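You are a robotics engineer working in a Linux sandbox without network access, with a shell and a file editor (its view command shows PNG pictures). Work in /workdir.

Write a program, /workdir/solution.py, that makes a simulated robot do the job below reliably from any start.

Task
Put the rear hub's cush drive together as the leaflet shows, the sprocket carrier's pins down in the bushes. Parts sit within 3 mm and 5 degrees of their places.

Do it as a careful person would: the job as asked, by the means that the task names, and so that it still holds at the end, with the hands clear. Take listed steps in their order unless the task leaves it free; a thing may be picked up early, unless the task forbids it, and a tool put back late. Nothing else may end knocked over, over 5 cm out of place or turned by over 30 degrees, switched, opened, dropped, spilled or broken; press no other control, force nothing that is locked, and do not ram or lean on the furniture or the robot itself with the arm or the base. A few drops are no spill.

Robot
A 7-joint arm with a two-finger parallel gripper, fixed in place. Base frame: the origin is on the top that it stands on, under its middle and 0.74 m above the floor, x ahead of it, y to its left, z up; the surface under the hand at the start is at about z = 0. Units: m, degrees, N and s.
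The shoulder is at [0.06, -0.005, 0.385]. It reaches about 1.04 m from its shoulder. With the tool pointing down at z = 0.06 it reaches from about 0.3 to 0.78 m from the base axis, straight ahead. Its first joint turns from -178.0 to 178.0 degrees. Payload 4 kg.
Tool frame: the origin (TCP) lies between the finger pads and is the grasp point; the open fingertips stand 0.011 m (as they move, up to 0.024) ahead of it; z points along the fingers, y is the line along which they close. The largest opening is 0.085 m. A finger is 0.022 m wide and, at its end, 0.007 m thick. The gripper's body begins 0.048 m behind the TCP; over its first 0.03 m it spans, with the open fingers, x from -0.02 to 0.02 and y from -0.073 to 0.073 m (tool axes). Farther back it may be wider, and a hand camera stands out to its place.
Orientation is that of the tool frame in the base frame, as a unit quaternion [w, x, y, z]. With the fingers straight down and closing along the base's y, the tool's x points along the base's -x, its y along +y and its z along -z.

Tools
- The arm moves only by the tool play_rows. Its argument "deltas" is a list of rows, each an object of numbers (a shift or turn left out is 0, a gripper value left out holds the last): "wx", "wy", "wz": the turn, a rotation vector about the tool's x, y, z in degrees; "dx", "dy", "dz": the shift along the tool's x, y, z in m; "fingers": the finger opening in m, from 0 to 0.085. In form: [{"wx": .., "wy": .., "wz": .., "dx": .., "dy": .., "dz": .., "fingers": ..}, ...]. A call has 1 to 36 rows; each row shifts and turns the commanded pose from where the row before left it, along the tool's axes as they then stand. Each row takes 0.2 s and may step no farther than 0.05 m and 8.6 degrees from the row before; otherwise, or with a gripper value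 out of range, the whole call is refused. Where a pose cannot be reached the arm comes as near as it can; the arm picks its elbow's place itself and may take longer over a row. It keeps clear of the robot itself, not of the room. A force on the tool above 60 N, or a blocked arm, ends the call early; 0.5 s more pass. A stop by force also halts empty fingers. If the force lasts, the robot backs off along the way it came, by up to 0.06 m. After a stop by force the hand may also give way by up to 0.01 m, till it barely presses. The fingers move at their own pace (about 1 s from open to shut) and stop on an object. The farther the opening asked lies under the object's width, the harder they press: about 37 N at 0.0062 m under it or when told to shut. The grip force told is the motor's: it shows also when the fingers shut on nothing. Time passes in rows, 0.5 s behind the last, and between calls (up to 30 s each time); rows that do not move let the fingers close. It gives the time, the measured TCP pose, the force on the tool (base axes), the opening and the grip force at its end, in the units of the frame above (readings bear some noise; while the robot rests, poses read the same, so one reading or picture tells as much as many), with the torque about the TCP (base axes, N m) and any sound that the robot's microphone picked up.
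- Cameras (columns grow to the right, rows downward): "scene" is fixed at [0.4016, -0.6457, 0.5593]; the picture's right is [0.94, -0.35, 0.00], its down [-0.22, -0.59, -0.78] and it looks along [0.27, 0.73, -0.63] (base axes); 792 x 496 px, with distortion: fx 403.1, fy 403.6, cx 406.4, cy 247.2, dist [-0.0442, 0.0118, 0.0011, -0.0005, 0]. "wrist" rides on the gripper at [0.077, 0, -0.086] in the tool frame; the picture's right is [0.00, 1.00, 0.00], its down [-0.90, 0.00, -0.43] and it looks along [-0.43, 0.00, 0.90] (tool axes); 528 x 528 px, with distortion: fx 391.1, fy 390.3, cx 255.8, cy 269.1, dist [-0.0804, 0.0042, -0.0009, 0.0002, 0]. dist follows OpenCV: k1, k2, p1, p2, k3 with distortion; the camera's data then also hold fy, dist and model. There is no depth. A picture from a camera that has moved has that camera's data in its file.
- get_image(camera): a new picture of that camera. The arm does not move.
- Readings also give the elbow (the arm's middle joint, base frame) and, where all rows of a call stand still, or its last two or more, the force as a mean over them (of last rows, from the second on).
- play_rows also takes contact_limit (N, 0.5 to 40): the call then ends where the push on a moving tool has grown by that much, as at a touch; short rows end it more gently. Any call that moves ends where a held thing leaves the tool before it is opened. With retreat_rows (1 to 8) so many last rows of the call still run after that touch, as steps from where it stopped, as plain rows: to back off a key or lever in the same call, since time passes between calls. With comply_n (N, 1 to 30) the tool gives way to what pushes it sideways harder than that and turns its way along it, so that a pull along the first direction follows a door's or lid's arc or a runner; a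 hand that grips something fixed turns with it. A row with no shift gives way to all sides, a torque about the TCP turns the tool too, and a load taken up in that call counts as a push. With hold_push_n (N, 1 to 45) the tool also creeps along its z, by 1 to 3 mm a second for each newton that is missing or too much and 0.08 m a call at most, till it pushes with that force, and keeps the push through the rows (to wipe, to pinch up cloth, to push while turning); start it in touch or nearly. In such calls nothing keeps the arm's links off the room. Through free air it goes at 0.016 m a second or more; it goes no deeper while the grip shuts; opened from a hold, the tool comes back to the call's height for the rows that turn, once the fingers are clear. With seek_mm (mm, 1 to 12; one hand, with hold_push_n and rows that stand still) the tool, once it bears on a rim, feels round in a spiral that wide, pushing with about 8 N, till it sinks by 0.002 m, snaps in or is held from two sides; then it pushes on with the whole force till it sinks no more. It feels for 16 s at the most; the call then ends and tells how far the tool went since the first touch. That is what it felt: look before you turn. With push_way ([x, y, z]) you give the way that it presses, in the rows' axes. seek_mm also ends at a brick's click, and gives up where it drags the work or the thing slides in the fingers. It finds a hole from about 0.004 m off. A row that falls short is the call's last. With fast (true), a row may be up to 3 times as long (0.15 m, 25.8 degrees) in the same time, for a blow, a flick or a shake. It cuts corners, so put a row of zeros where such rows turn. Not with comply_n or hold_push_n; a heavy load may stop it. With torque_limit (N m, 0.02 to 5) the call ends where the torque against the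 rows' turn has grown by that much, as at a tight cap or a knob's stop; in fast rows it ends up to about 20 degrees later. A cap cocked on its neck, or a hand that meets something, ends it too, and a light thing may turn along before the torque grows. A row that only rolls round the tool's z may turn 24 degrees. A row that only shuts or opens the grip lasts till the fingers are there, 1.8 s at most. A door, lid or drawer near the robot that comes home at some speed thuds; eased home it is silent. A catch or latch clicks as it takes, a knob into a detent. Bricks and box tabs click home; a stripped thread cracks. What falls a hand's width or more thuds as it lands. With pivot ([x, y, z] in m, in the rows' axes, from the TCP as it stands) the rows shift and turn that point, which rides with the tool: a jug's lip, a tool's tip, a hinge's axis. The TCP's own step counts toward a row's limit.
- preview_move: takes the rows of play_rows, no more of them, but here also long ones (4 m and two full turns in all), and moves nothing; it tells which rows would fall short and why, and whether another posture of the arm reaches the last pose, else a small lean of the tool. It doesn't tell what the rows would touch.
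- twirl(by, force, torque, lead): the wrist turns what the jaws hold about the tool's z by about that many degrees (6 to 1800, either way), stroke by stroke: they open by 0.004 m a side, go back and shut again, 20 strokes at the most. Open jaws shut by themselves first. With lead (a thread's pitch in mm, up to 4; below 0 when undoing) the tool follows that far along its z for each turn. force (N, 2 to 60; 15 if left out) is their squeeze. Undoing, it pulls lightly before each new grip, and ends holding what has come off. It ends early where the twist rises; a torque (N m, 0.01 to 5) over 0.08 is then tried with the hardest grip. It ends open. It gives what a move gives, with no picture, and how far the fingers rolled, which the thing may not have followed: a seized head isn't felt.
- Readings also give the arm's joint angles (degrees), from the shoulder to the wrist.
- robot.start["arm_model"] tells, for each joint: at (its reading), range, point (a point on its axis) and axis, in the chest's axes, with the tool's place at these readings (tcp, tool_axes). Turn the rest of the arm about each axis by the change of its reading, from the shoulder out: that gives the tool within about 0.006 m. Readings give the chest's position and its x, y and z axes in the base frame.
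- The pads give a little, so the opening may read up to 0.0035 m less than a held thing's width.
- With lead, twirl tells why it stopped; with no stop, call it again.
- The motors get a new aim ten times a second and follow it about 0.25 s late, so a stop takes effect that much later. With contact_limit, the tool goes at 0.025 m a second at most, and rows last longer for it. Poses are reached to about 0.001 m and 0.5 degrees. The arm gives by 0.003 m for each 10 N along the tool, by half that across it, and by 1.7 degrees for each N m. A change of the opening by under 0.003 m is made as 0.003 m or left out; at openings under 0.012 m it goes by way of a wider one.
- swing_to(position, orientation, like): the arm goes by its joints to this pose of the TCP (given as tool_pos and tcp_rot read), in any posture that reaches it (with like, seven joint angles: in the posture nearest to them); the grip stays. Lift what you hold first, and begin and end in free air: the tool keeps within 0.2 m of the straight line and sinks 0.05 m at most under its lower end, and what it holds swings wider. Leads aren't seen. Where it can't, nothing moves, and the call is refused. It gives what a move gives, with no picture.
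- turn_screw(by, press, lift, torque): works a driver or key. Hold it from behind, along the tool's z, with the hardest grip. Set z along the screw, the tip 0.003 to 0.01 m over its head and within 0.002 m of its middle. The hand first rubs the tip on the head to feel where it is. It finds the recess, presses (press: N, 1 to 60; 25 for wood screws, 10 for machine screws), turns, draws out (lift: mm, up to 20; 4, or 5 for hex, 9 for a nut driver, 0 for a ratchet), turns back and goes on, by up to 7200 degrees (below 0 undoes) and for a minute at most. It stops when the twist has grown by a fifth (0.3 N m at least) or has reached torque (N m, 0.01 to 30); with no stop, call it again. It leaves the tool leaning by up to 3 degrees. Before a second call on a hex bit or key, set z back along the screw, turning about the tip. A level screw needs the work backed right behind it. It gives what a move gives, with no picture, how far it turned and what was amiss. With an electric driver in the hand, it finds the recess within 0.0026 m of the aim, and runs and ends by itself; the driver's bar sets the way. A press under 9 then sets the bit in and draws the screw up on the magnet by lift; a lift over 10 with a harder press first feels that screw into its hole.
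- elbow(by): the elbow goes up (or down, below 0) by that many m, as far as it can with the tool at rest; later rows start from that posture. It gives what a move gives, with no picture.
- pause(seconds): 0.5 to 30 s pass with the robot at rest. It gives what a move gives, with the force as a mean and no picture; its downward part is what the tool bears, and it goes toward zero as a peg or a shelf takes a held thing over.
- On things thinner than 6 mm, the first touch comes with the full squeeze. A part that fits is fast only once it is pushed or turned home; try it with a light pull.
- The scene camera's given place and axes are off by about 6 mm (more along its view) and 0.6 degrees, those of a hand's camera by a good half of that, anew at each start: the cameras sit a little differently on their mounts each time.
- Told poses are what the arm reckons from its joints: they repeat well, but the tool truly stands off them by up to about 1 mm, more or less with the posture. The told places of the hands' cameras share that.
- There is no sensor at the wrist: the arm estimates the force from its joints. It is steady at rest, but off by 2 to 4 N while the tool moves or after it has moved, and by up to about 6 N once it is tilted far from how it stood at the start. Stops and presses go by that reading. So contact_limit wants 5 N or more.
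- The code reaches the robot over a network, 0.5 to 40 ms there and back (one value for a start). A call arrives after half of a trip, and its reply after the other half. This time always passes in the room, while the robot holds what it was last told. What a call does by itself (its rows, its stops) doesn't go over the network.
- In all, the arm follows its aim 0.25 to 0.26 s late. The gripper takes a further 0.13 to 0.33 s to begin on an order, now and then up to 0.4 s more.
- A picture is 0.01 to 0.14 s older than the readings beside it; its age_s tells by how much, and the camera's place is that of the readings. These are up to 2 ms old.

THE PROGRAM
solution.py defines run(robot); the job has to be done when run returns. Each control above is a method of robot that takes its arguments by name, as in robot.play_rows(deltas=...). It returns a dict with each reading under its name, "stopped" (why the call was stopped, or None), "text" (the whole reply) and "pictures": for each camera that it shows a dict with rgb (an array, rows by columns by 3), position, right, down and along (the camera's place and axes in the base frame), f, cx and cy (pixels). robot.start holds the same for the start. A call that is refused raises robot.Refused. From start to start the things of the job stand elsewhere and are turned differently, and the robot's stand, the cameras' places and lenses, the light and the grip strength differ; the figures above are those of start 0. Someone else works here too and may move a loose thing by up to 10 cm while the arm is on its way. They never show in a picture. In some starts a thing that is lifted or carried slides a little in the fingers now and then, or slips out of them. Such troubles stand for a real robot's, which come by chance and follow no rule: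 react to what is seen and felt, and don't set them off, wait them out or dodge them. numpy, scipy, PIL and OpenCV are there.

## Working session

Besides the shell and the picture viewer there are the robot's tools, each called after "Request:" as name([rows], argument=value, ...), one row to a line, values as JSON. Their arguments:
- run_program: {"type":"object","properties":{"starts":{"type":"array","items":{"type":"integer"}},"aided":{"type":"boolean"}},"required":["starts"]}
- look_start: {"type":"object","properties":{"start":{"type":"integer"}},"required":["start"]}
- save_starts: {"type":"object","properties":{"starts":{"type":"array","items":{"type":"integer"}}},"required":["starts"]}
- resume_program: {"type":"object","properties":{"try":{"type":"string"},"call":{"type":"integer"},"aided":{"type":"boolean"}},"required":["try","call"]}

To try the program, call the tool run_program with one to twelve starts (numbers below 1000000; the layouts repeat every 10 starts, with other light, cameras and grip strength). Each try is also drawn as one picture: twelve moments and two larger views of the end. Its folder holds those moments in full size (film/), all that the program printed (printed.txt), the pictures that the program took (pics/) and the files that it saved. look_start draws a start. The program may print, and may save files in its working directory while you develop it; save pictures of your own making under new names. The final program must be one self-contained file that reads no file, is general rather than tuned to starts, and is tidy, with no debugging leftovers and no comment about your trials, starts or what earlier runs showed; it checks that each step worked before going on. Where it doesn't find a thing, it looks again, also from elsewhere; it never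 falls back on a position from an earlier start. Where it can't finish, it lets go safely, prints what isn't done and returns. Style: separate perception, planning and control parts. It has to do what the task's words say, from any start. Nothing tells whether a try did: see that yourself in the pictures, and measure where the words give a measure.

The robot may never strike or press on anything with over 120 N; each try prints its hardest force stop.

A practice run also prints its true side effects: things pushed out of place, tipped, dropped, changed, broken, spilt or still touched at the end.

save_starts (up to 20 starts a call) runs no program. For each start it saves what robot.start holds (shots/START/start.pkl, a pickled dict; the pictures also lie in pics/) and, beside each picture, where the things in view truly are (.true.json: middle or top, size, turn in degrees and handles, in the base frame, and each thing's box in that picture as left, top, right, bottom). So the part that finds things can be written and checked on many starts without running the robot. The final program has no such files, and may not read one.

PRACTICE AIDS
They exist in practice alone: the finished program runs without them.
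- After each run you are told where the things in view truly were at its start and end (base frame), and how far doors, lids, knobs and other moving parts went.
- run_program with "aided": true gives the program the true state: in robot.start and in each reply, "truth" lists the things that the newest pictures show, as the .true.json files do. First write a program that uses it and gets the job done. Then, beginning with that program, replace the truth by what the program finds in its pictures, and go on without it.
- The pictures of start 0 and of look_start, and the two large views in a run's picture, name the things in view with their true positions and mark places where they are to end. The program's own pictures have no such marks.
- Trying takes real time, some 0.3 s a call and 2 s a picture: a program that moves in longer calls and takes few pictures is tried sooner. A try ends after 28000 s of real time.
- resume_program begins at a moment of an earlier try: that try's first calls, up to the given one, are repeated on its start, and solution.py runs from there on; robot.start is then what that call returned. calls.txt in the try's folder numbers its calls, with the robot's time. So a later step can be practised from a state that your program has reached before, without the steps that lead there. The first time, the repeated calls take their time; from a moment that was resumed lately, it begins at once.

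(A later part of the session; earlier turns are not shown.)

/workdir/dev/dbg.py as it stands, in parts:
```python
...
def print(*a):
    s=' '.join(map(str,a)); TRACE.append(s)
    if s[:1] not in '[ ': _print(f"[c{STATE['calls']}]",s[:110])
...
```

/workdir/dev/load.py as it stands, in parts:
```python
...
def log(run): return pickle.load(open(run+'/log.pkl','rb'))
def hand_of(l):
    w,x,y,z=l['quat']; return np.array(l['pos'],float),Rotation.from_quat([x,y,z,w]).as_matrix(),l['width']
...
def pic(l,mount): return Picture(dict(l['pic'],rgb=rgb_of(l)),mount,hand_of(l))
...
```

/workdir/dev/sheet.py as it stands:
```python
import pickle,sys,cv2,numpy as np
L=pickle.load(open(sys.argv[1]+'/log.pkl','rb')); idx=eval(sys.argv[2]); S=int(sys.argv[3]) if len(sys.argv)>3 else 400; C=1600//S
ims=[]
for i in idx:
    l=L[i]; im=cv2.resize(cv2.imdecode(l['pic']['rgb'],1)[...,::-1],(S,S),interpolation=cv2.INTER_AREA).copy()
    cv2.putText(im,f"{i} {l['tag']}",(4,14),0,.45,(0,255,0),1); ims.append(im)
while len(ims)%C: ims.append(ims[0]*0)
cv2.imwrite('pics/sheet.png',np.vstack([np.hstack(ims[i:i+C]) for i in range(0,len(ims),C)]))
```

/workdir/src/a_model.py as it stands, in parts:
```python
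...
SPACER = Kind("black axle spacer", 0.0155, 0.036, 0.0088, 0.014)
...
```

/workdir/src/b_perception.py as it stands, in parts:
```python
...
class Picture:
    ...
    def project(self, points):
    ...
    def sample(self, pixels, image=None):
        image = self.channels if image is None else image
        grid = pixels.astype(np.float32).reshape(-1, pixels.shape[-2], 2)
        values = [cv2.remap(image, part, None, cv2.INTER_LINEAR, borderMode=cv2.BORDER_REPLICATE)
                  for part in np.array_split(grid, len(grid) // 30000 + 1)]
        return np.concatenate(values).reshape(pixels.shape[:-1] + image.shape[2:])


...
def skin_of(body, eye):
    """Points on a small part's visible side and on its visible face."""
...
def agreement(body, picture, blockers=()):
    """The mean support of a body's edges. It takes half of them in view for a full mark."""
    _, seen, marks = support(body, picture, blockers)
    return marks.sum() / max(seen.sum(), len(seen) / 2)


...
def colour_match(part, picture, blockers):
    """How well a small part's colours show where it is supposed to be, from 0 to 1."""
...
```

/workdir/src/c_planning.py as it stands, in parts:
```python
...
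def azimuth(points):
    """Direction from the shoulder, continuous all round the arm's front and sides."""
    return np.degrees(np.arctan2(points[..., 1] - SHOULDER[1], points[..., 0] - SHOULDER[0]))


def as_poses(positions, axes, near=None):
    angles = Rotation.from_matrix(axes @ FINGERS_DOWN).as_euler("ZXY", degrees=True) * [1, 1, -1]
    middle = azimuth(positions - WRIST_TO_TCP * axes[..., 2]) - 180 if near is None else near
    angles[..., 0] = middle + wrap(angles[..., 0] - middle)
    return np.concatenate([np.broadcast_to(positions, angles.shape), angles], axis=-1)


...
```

Request:
run_program(starts=[200,202,203,208], aided=true)

```text
start 200: the program ran to its end; ended at 285 s after 172 calls; force stops 0; side effects: none; picture: runs/012_start200/film.png
truly, at the start (base frame, m): brass distance tube middle [0.349, 0.428, 0.031], turned -15.0 degrees; cush bush middle [0.292, 0.606, 0.027], turned -107.0 degrees; cush bush middle [0.12, 0.656, 0.027], turned 82.0 degrees; cush bush middle [0.238, 0.651, 0.027], turned 81.0 degrees; cush bush middle [0.148, 0.516, 0.027], turned 43.0 degrees; cush bush middle [0.354, 0.597, 0.027], turned -16.0 degrees; sprocket carrier middle [0.287, 0.148, 0.037], turned -171.0 degrees; black axle spacer middle [0.336, 0.476, 0.03], turned -90.0 degrees; rear wheel hub middle [0.205, 0.38, 0.028], turned -90.0 degrees; rear hub board middle [0.24, 0.38, 0.006], turned -90.0 degrees; cush drive leaflet middle [0.513, 0.372, 0.133], turned -91.0 degrees
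truly, at the end (base frame, m): brass distance tube middle [0.205, 0.38, 0.043], turned -12.0 degrees; cush bush middle [0.22, 0.424, 0.039], turned -105.0 degrees; sprocket carrier middle [0.205, 0.379, 0.061], turned -162.0 degrees; black axle spacer middle [0.205, 0.379, 0.08], turned -86.0 degrees; rear wheel hub middle [0.205, 0.38, 0.028], turned -90.0 degrees; rear hub board middle [0.24, 0.38, 0.006], turned -90.0 degrees; cush drive leaflet middle [0.513, 0.372, 0.133], turned -91.0 degrees
[c43] Looking again: the cush bush is not as it was seen.
[c172] The cush drive is together.
[c172] real 474 cpu 38 pictures 44

start 202: the program ran to its end; ended at 418 s after 245 calls; force stops 0; side effects: none; picture: runs/012_start202/film.png
truly, at the start (base frame, m): brass distance tube middle [0.382, 0.534, 0.031], turned 87.0 degrees; cush bush middle [0.057, 0.529, 0.015], turned 93.0 degrees; cush bush middle [0.066, 0.696, 0.015], turned -89.0 degrees; cush bush middle [0.419, 0.704, 0.015], turned 87.0 degrees; cush bush middle [0.192, 0.59, 0.027], turned 101.0 degrees; cush bush middle [0.263, 0.651, 0.027], turned 27.0 degrees; sprocket carrier middle [0.24, 0.23, 0.037], turned -90.0 degrees; black axle spacer middle [0.366, 0.285, 0.03], turned -126.0 degrees; cush drive leaflet middle [0.513, 0.42, 0.133], turned -90.0 degrees; rear hub board middle [0.24, 0.43, 0.006], turned -90.0 degrees; rear wheel hub middle [0.205, 0.43, 0.028], turned -90.0 degrees
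truly, at the end (base frame, m): brass distance tube middle [0.205, 0.43, 0.043], turned 86.0 degrees; cush bush middle [0.219, 0.386, 0.039], turned 67.0 degrees; cush bush middle [0.252, 0.43, 0.039], turned 100.0 degrees; sprocket carrier middle [0.205, 0.431, 0.061], turned -90.0 degrees; black axle spacer middle [0.205, 0.431, 0.08], turned -127.0 degrees; rear wheel hub middle [0.205, 0.43, 0.028], turned -90.0 degrees; rear hub board middle [0.24, 0.43, 0.006], turned -90.0 degrees; cush drive leaflet middle [0.513, 0.42, 0.133], turned -90.0 degrees
[c140] Looking again: the arm stopped short (stopped in row 8: the held thing left the tool; the commanded pose is no
[c153] Looking again: the arm stopped short (stopped in row 7: the held thing left the tool; the commanded pose is no
[c177] Looking again: the cush bush is not as it was seen.
[c245] The cush drive is together.
[c245] real 526 cpu 59 pictures 60

start 203: the program ran to its end; ended at 1486 s after 1315 calls; force stops 0; side effects: none; picture: runs/012_start203/film.png
truly, at the start (base frame, m): brass distance tube middle [0.454, 0.377, 0.013], turned 90.0 degrees; cush bush middle [0.308, 0.753, 0.015], turned -179.0 degrees; cush bush middle [0.191, 0.604, 0.027], turned -117.0 degrees; cush bush middle [0.377, 0.692, 0.027], turned 123.0 degrees; cush bush middle [0.123, 0.55, 0.015], turned 90.0 degrees; cush bush middle [0.365, 0.64, 0.027], turned -90.0 degrees; sprocket carrier middle [0.377, 0.191, 0.037], turned 177.0 degrees; black axle spacer middle [0.382, 0.373, 0.03], turned 25.0 degrees; rear wheel hub middle [0.255, 0.43, 0.028], turned -90.0 degrees; rear hub board middle [0.29, 0.43, 0.006], turned -90.0 degrees
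truly, at the end (base frame, m): brass distance tube middle [0.454, 0.377, 0.013], turned 90.0 degrees; cush bush middle [0.308, 0.753, 0.015], turned -179.0 degrees; cush bush middle [0.191, 0.604, 0.027], turned -117.0 degrees; cush bush middle [0.377, 0.692, 0.027], turned 123.0 degrees; cush bush middle [0.123, 0.55, 0.015], turned 90.0 degrees; cush bush middle [0.365, 0.64, 0.027], turned -90.0 degrees; sprocket carrier middle [0.377, 0.191, 0.037], turned 177.0 degrees; black axle spacer middle [0.382, 0.373, 0.03], turned 25.0 degrees; orange t-shirt middle [0.353, -0.102, 0.035], its own corners (two of the hem, then the upper outer ends) [[0.348, -0.183, 0.002], [0.33, -0.107, 0.001], [0.451, -0.086, 0.001], [0.28, -0.163, 0.003]], the middle of its top edge [0.406, -0.01, 0.002], 17% lying open
[c33] Looking again: the brass distance tube is not between the fingers.
[c44] Looking again: the brass distance tube is not between the fingers.
[c183] Looking again: there is no clear way to the next pose.
[c329] Looking again: there is no clear way to the next pose.
[c493] Looking again: there is no clear way to the next pose.
[c657] Looking again: there is no clear way to the next pose.
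[c821] Looking again: there is no clear way to the next pose.
[c986] Looking again: there is no clear way to the next pose.
[c1150] Looking again: there is no clear way to the next pose.
[c1314] Looking again: there is no clear way to the next pose.
[c1315] Not done. Still to fit: brass distance tube, cush bush, cush bush, cush bush, cush bush, cush bush, sprocket c
[c1315] real 3253 cpu 828 pictures 155

start 208: the program ran to its end; ended at 395 s after 219 calls; force stops 0; side effects: none; picture: runs/012_start208/film.png
truly, at the start (base frame, m): brass distance tube middle [0.354, 0.614, 0.013], turned 90.0 degrees; cush bush middle [0.019, 0.692, 0.015], turned 88.0 degrees; cush bush middle [0.182, 0.567, 0.027], turned -55.0 degrees; cush bush middle [0.121, 0.71, 0.027], turned -111.0 degrees; cush bush middle [0.114, 0.601, 0.027], turned -25.0 degrees; cush bush middle [0.265, 0.64, 0.027], turned -90.0 degrees; sprocket carrier middle [0.242, 0.151, 0.036], turned 106.0 degrees; black axle spacer middle [0.354, 0.335, 0.015], turned 89.0 degrees; cush drive leaflet middle [0.472, 0.43, 0.133], turned -90.0 degrees; rear hub board middle [0.19, 0.43, 0.006], turned -90.0 degrees
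truly, at the end (base frame, m): brass distance tube middle [0.155, 0.43, 0.043], turned 68.0 degrees; sprocket carrier middle [0.154, 0.43, 0.061], turned 126.0 degrees; black axle spacer middle [0.154, 0.43, 0.08], turned -69.0 degrees; rear wheel hub middle [0.155, 0.43, 0.028], turned -90.0 degrees; rear hub board middle [0.19, 0.43, 0.006], turned -90.0 degrees; cush drive leaflet middle [0.472, 0.43, 0.133], turned -90.0 degrees
[c219] The cush drive is together.
[c219] real 508 cpu 53 pictures 54
```

```bash
cd /workdir; head -90 runs/012_start203/trace.txt | cut -c1-230; python3 dev/sheet.py runs/012_start203 "range(6,18)" 400
```

```text
[0s c0] find_bench
[13s c10] calibrate_camera
      observe 3 [] ['black', 'brass', 'cush '] 
      observe 6 [] ['cush '] FALSE ['tube[450.1, 382.1, 24.5]t74.4']
      observe 6 [] ['cush '] 
      observe 6 [] ['cush '] 
      observe 6 [] ['cush '] 
      observe 6 [] ['cush '] 
      observe 6 [] ['cush '] 
[28s c22] search 
       elbow tcp [0.2706, 0.4351, 0.1402] F [-1.1, -0.7, 1.0] w 0.0852 E 0.6889 J [55, 44, -14, 98, 14, 40, 104] 
      observe 8 [] [] FALSE ['bush[307.6, 718.7, 24.2]t12.2']
[54s c26] search 
[54s c26] pick tube[453.5, 379.8, 13.0]t90.0 stand
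      observe 8 [] [] FALSE ['bush[307.6, 718.7, 24.2]t12.2']
       play_rows tcp [0.4454, 0.3758, 0.036] F [0.0, -2.2, 0.2] w 0.0424 E 0.5562 J [84, 65, 39, 113, 33, -13, 75] 
Looking again: the brass distance tube is not between the fingers.
[71s c33] recover
      observe 8 [] [] FALSE ['bush[307.6, 718.7, 24.2]t12.2']
[76s c37]  search 
[76s c37] search 
[76s c37] pick tube[453.0, 378.9, 13.0]t90.0 stand
      observe 8 [] [] FALSE ['bush[307.6, 718.7, 24.2]t12.2']
       play_rows tcp [0.4445, 0.3741, 0.0366] F [0.5, -0.8, 0.9] w 0.0424 E 0.5499 J [84, 66, 40, 117, 27, -21, 76] 
Looking again: the brass distance tube is not between the fingers.
[91s c44] recover
       elbow tcp [0.4278, 0.3687, 0.0999] F [2.5, -1.8, -0.7] w 0.0424 E 0.6601 J [69, 49, 16, 120, -39, -17, 155] 
      observe 9 [] [] FALSE ['bush[307.6, 718.7, 24.2]t12.2', 'spacer[450.2, 408.1, 23.2]t78.4']
[100s c49]  search 
[100s c49] search 
      observe 10 [] [] FALSE ['bush[307.6, 718.7, 24.2]t12.2', 'spacer[449.0, 408.4, 21.1]t72.1']
      observe 10 [] [] FALSE ['bush[307.6, 718.7, 24.2]t12.2', 'spacer[449.0, 408.4, 21.1]t72.1']
      observe 9 [] [] FALSE ['spacer[449.0, 408.4, 21.1]t72.1']
      observe 9 [] [] FALSE ['spacer[449.0, 408.4, 21.1]t72.1']
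      observe 9 [] [] FALSE ['spacer[449.0, 408.4, 21.1]t72.1']
      observe 9 [] [] FALSE ['spacer[449.0, 408.4, 21.1]t72.1']
      observe 9 [] [] FALSE ['spacer[449.0, 408.4, 21.1]t72.1']
      observe 9 [] [] FALSE ['spacer[454.1, 406.9, 23.7]t81.8']
      observe 9 [] [] FALSE ['spacer[453.8, 405.9, 26.4]t83.0']
      observe 9 [] [] FALSE ['spacer[453.8, 405.9, 26.4]t83.0']
      observe 9 [] [] FALSE ['spacer[453.8, 405.9, 26.4]t83.0']
      observe 9 [] [] FALSE ['spacer[453.8, 405.9, 26.4]t83.0']
      observe 9 [] [] FALSE ['spacer[453.8, 405.9, 26.4]t83.0']
      observe 9 [] [] FALSE ['spacer[453.8, 405.9, 26.4]t83.0']
      observe 9 [] [] FALSE ['spacer[453.8, 405.9, 26.4]t83.0']
      observe 9 [] [] FALSE ['spacer[453.8, 405.9, 26.4]t83.0']
      observe 9 [] [] FALSE ['spacer[453.8, 405.9, 26.4]t83.0']
       elbow tcp [0.5186, 0.0509, 0.196] F [-1.1, -1.1, 1.9] w 0.0852 E 0.7299 J [40, 34, 20, 118, 48, 25, -113] 
      observe 9 [] [] FALSE ['spacer[453.8, 405.9, 26.4]t83.0']
      observe 9 [] [] FALSE ['spacer[453.8, 405.9, 26.4]t83.0']
      observe 9 [] [] FALSE ['spacer[453.8, 405.9, 26.4]t83.0']
      preview: would fall short: row 3, 4, 5, 6, 7, 8 (row 3: the arm would meet the robot's body; short by 0.06 m and 22.0 degrees; another post
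      preview: would fall short: row 3, 4, 5, 6, 7, 8, 9, 10 (row 3: the arm would meet the robot's body; short by 0.029 m and 16.0 degrees; no c
      preview: would fall short: row 3, 4, 5, 6, 7, 8, 9, 10 (row 3: the arm would meet the robot's body; short by 0.027 m and 13.0 degrees; no c
      preview: would fall short: row 3, 4, 5, 6, 7, 8, 9, 10, 11 (row 3: the arm would meet the robot's body; short by 0.022 m and 13.0 degrees; 
      preview: would fall short: row 3, 4, 5, 6, 7, 8, 9 (row 3: the arm would meet the robot's body; short by 0.045 m and 18.0 degrees; another 
      preview: would fall short: row 3, 4, 5, 6, 7, 8, 9, 10, 11, 12 (row 3: the arm would meet the robot's body; short by 0.015 m and 9.0 degree
      preview: would fall short: row 3, 4, 5, 6, 7, 8, 9 (row 3: the arm would meet the robot's body; short by 0.047 m and 21.0 degrees; another 
      preview: would fall short: row 3, 4, 5, 6, 7, 8 (row 3: the arm would meet the robot's body; short by 0.06 m and 22.0 degrees; another post
      preview: would fall short: row 3, 4, 5, 6, 7, 8, 9, 10 (row 3: the arm would meet the robot's body; short by 0.029 m and 16.0 degrees; no c
      preview: would fall short: row 3, 4, 5, 6, 7, 8, 9, 10 (row 3: the arm would meet the robot's body; short by 0.027 m and 13.0 degrees; no c
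      preview: would fall short: row 3, 4, 5, 6, 7, 8, 9, 10, 11 (row 3: the arm would meet the robot's body; short by 0.022 m and 13.0 degrees; 
      preview: would fall short: row 3, 4, 5, 6, 7, 8, 9 (row 3: the arm would meet the robot's body; short by 0.045 m and 18.0 degrees; another 
      preview: would fall short: row 3, 4, 5, 6, 7, 8, 9, 10, 11, 12 (row 3: the arm would meet the robot's body; short by 0.015 m and 9.0 degree
      preview: would fall short: row 3, 4, 5, 6, 7, 8, 9 (row 3: the arm would meet the robot's body; short by 0.047 m and 21.0 degrees; another 
      preview: would fall short: row 7, 8, 9 (row 7: the arm would meet the robot's body; short by 0.224 m and 0.0 degrees; another posture of th
      preview: would fall short: row 7, 8, 9 (row 7: the arm would meet the robot's body; short by 0.216 m and 0.0 degrees; another posture of th
      preview: would fall short: row 8, 9, 10 (row 8: the arm would meet the robot's body; short by 0.238 m and 0.0 degrees; another posture of t
      preview: would fall short: row 6, 7, 8 (row 6: the arm would meet the robot's body; short by 0.227 m and 0.0 degrees; another posture of th
      preview: would fall short: row 7, 8, 9 (row 7: the arm would meet the robot's body; short by 0.233 m and 0.0 degrees; another posture of th
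      preview: would fall short: row 7, 8, 9 (row 7: the arm would meet the robot's body; short by 0.224 m and 0.0 degrees; another posture of th
      preview: would fall short: row 7, 8, 9 (row 7: the arm would meet the robot's body; short by 0.216 m and 0.0 degrees; another posture of th
      preview: would fall short: row 8, 9, 10 (row 8: the arm would meet the robot's body; short by 0.238 m and 0.0 degrees; another posture of t
      preview: would fall short: row 6, 7, 8 (row 6: the arm would meet the robot's body; short by 0.227 m and 0.0 degrees; another posture of th
      preview: would fall short: row 7, 8, 9 (row 7: the arm would meet the robot's body; short by 0.233 m and 0.0 degrees; another posture of th
      preview: would fall short: row 7, 8, 9 (row 7: the arm would meet the robot's body; short by 0.323 m and 0.0 degrees; another posture of th
      preview: would fall short: row 7, 8, 9 (row 7: the arm would meet the robot's body; short by 0.327 m and 0.0 degrees; another posture of th
      preview: would fall short: row 8, 9, 10 (row 8: the arm would meet the robot's body; short by 0.347 m and 0.0 degrees; another posture of t
      preview: would fall short: row 6, 7, 8 (row 6: the arm would meet the robot's body; short by 0.306 m and 0.0 degrees; another posture of th
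      preview: would fall short: row 7, 8, 9 (row 7: the arm would meet the robot's body; short by 0.34 m and 0.0 degrees; another posture of the
      preview: would fall short: row 7, 8, 9 (row 7: the arm would meet the robot's body; short by 0.323 m and 0.0 degrees; another posture of th
      preview: would fall short: row 7, 8, 9 (row 7: the arm would meet the robot's body; short by 0.327 m and 0.0 degrees; another posture of th
      preview: would fall short: row 8, 9, 10 (row 8: the arm would meet the robot's body; short by 0.347 m and 0.0 degrees; another posture of t
      preview: would fall short: row 6, 7, 8 (row 6: the arm would meet the robot's body; short by 0.306 m and 0.0 degrees; another posture of th
      preview: would fall short: row 7, 8, 9 (row 7: the arm would meet the robot's body; short by 0.34 m and 0.0 degrees; another posture of the
      preview: would fall short: row 2, 3, 4, 5, 6, 7, 8, 9 (row 2: the arm would meet the robot's body; short by 0.059 m and 8.0 degrees; anothe
      preview: would fall short: row 9, 10, 11 (row 9: the arm would meet the robot's body; short by 0.392 m and 0.0 degrees; another posture of 
      preview: would fall short: row 2, 3, 4, 5, 6, 7, 8, 9 (row 2: the arm would meet the robot's body; short by 0.059 m and 8.0 degrees; anothe
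      preview: would fall short: row 9, 10, 11 (row 9: the arm would meet the robot's body; short by 0.392 m and 0.0 degrees; another posture of 
      preview: would fall short: row 2, 3, 4, 5, 6, 7, 8, 9, 10, 11, 12, 13 (row 2: the arm would meet the robot's body; short by 0.017 m and 4.0
```

View /workdir/pics/sheet.png

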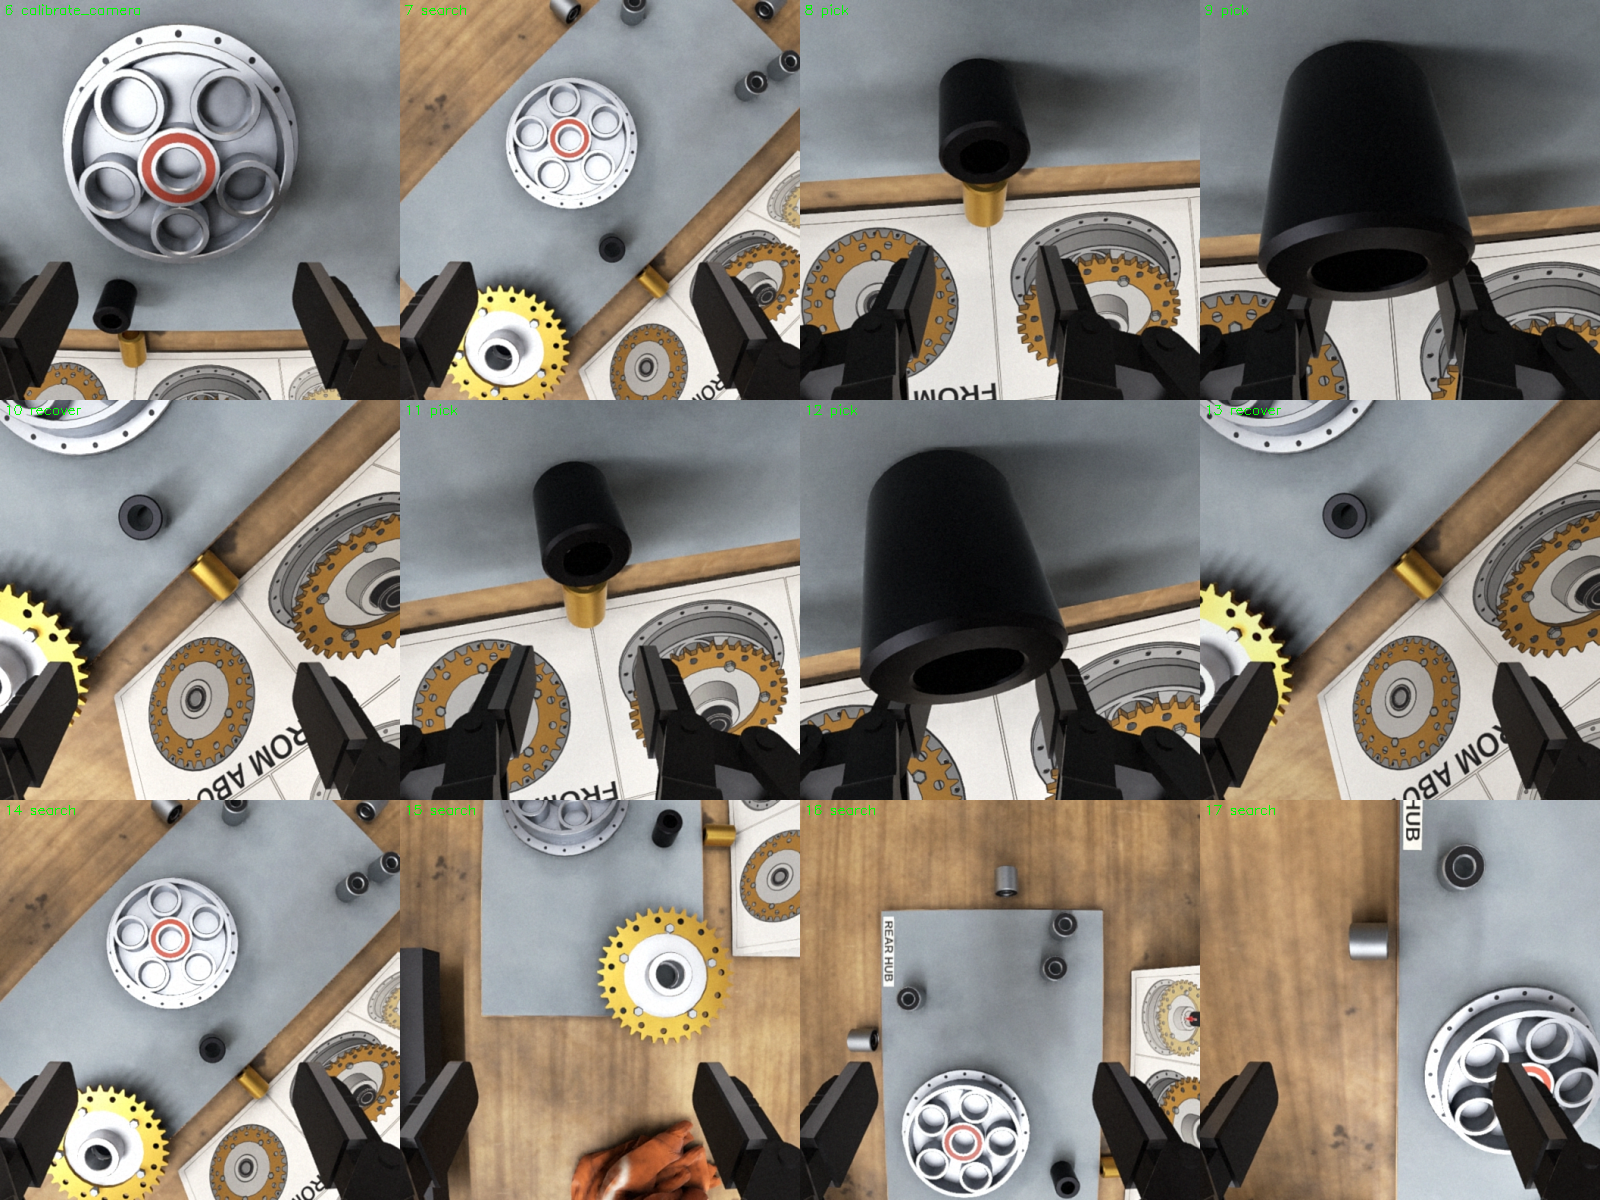

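```bash
cd /workdir; grep -v "preview\|observe" runs/012_start203/trace.txt | sed -n 18,40p | cut -c1-200; cat > /tmp/t19.py <<'E'
exec(open('/workdir/dev/load.py').read())
r='/workdir/runs/012_start203'; L=log(r)
for i in list(range(28,42)):
    l=L[i]; h=hand_of(l); print(i,l['call'],as_poses(h[0],h[1]).round(2),azimuth(h[0]).round())
for i in (13,14,15):
    l=L[i+1]; p=pic(L[i],L[i]['mount']); 
    for b in map(B,l['loose']):
        if b.kind is SPACER:
            side,face=skin_of(b,p.position); print(i,b.pos,b.tilt,agreement(b,p),colour_match(b,p,[]),np.median(p.sample(p.project(side)),axis=0) if len(side) else None)
E
python3 /tmp/t19.py; grep -c . runs/012_start203/calls.txt; sed -n 100,112p runs/012_start203/calls.txt | cut -c1-150
```

```text
[100s c49] search 
       elbow tcp [0.5186, 0.0509, 0.196] F [-1.1, -1.1, 1.9] w 0.0852 E 0.7299 J [40, 34, 20, 118, 48, 25, -113] 
[254s c167] pick spacer[453.8, 405.9, 26.4]t83.0 shift
Looking again: there is no clear way to the next pose.
[254s c183] recover
[286s c186]  search 
[286s c186] search 
       elbow tcp [0.2595, 0.4222, 0.151] F [-1.2, 0.6, 0.5] w 0.0852 E 0.7032 J [56, 41, -13, 101, 13, 40, 44] 
[473s c313] pick spacer[454.9, 404.1, 30.8]t89.8 shift
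Looking again: there is no clear way to the next pose.
[473s c329] recover
[485s c332]  search 
[485s c332] search 
       elbow tcp [-0.0389, -0.1228, 0.1927] F [-0.9, -0.4, -0.5] w 0.0852 E 0.767 J [-100, 24, 24, 137, -3, 44, 22] 
[617s c477] pick spacer[457.9, 406.5, 31.2]t88.4 shift
Looking again: there is no clear way to the next pose.
[617s c493] recover
[640s c496]  search 
[640s c496] search 
       elbow tcp [-0.0385, -0.1223, 0.1922] F [-1.0, -0.5, 0.4] w 0.0852 E 0.7658 J [-99, 25, 25, 137, -4, 44, 22] 
[773s c641] pick spacer[457.7, 408.4, 34.3]t89.0 shift
Looking again: there is no clear way to the next pose.
[773s c657] recover
28 94 [   0.37    0.2     0.16 -209.8    -0.22    0.06] 33.0
29 97 [   0.41   -0.03    0.22 -210.13    0.05   -0.25] -5.0
30 100 [   0.52    0.05    0.2  -225.21    0.29  -31.93] 6.0
31 104 [   0.49    0.24    0.2  -195.23    0.16  -32.1 ] 29.0
32 107 [   0.27   -0.04    0.21 -194.72    0.1    15.99] -11.0
33 111 [  -0.04   -0.12    0.19 -284.91    0.18   24.01] -129.0
34 186 [  -0.05   -0.16    0.17 -284.9     0.32   16.2 ] -124.0
35 228 [   0.19    0.14    0.16 -165.13    0.13   15.9 ] 48.0
36 231 [   0.12    0.32    0.17 -165.02   -0.08   -8.22] 79.0
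37 234 [   0.12    0.52    0.17 -165.02   -0.08   -8.22] 83.0
38 237 [   0.13    0.71    0.17 -119.98   -0.05   -7.71] 84.0
39 240 [   0.41    0.67    0.16 -119.92    0.11  -23.93] 63.0
40 243 [   0.43    0.51    0.17 -119.98   -0.03   -7.96] 54.0
41 246 [   0.43    0.31    0.17 -119.98   -0.03   -7.96] 40.0
13 [0.381 0.375 0.03 ] 0.00019902084510848184 0.6362012833006075 1.0 None
13 [0.45  0.408 0.023] 78.36321635344966 0.4763930645384496 0.52135086 [4.457 0.204 0.264]
14 [0.382 0.375 0.03 ] 0.00018266965519942238 0.6131233696661906 1.0 None
14 [0.449 0.408 0.021] 72.13792638711973 0.5585032170340469 0.12024633 [4.684 0.205 0.262]
15 [0.449 0.408 0.021] 72.13792638711973 0.2323634535399137 0.0 [4.961 0.203 0.296]
15 [0.382 0.376 0.03 ] 0.00019866525734642555 0.5848289938552182 1.0 [ 3.669 -0.038 -0.051]
1315
100 220.4 s get_image
101 228.2 s elbow
102 228.2 s preview_move
103 230.6 s play_rows
104 230.6 s get_image
105 237.1 s preview_move
106 240.4 s play_rows
107 240.4 s get_image
108 243.6 s preview_move
109 251.5 s play_rows
110 253.8 s play_rows
111 253.9 s get_image
112 256.6 s preview_move
```

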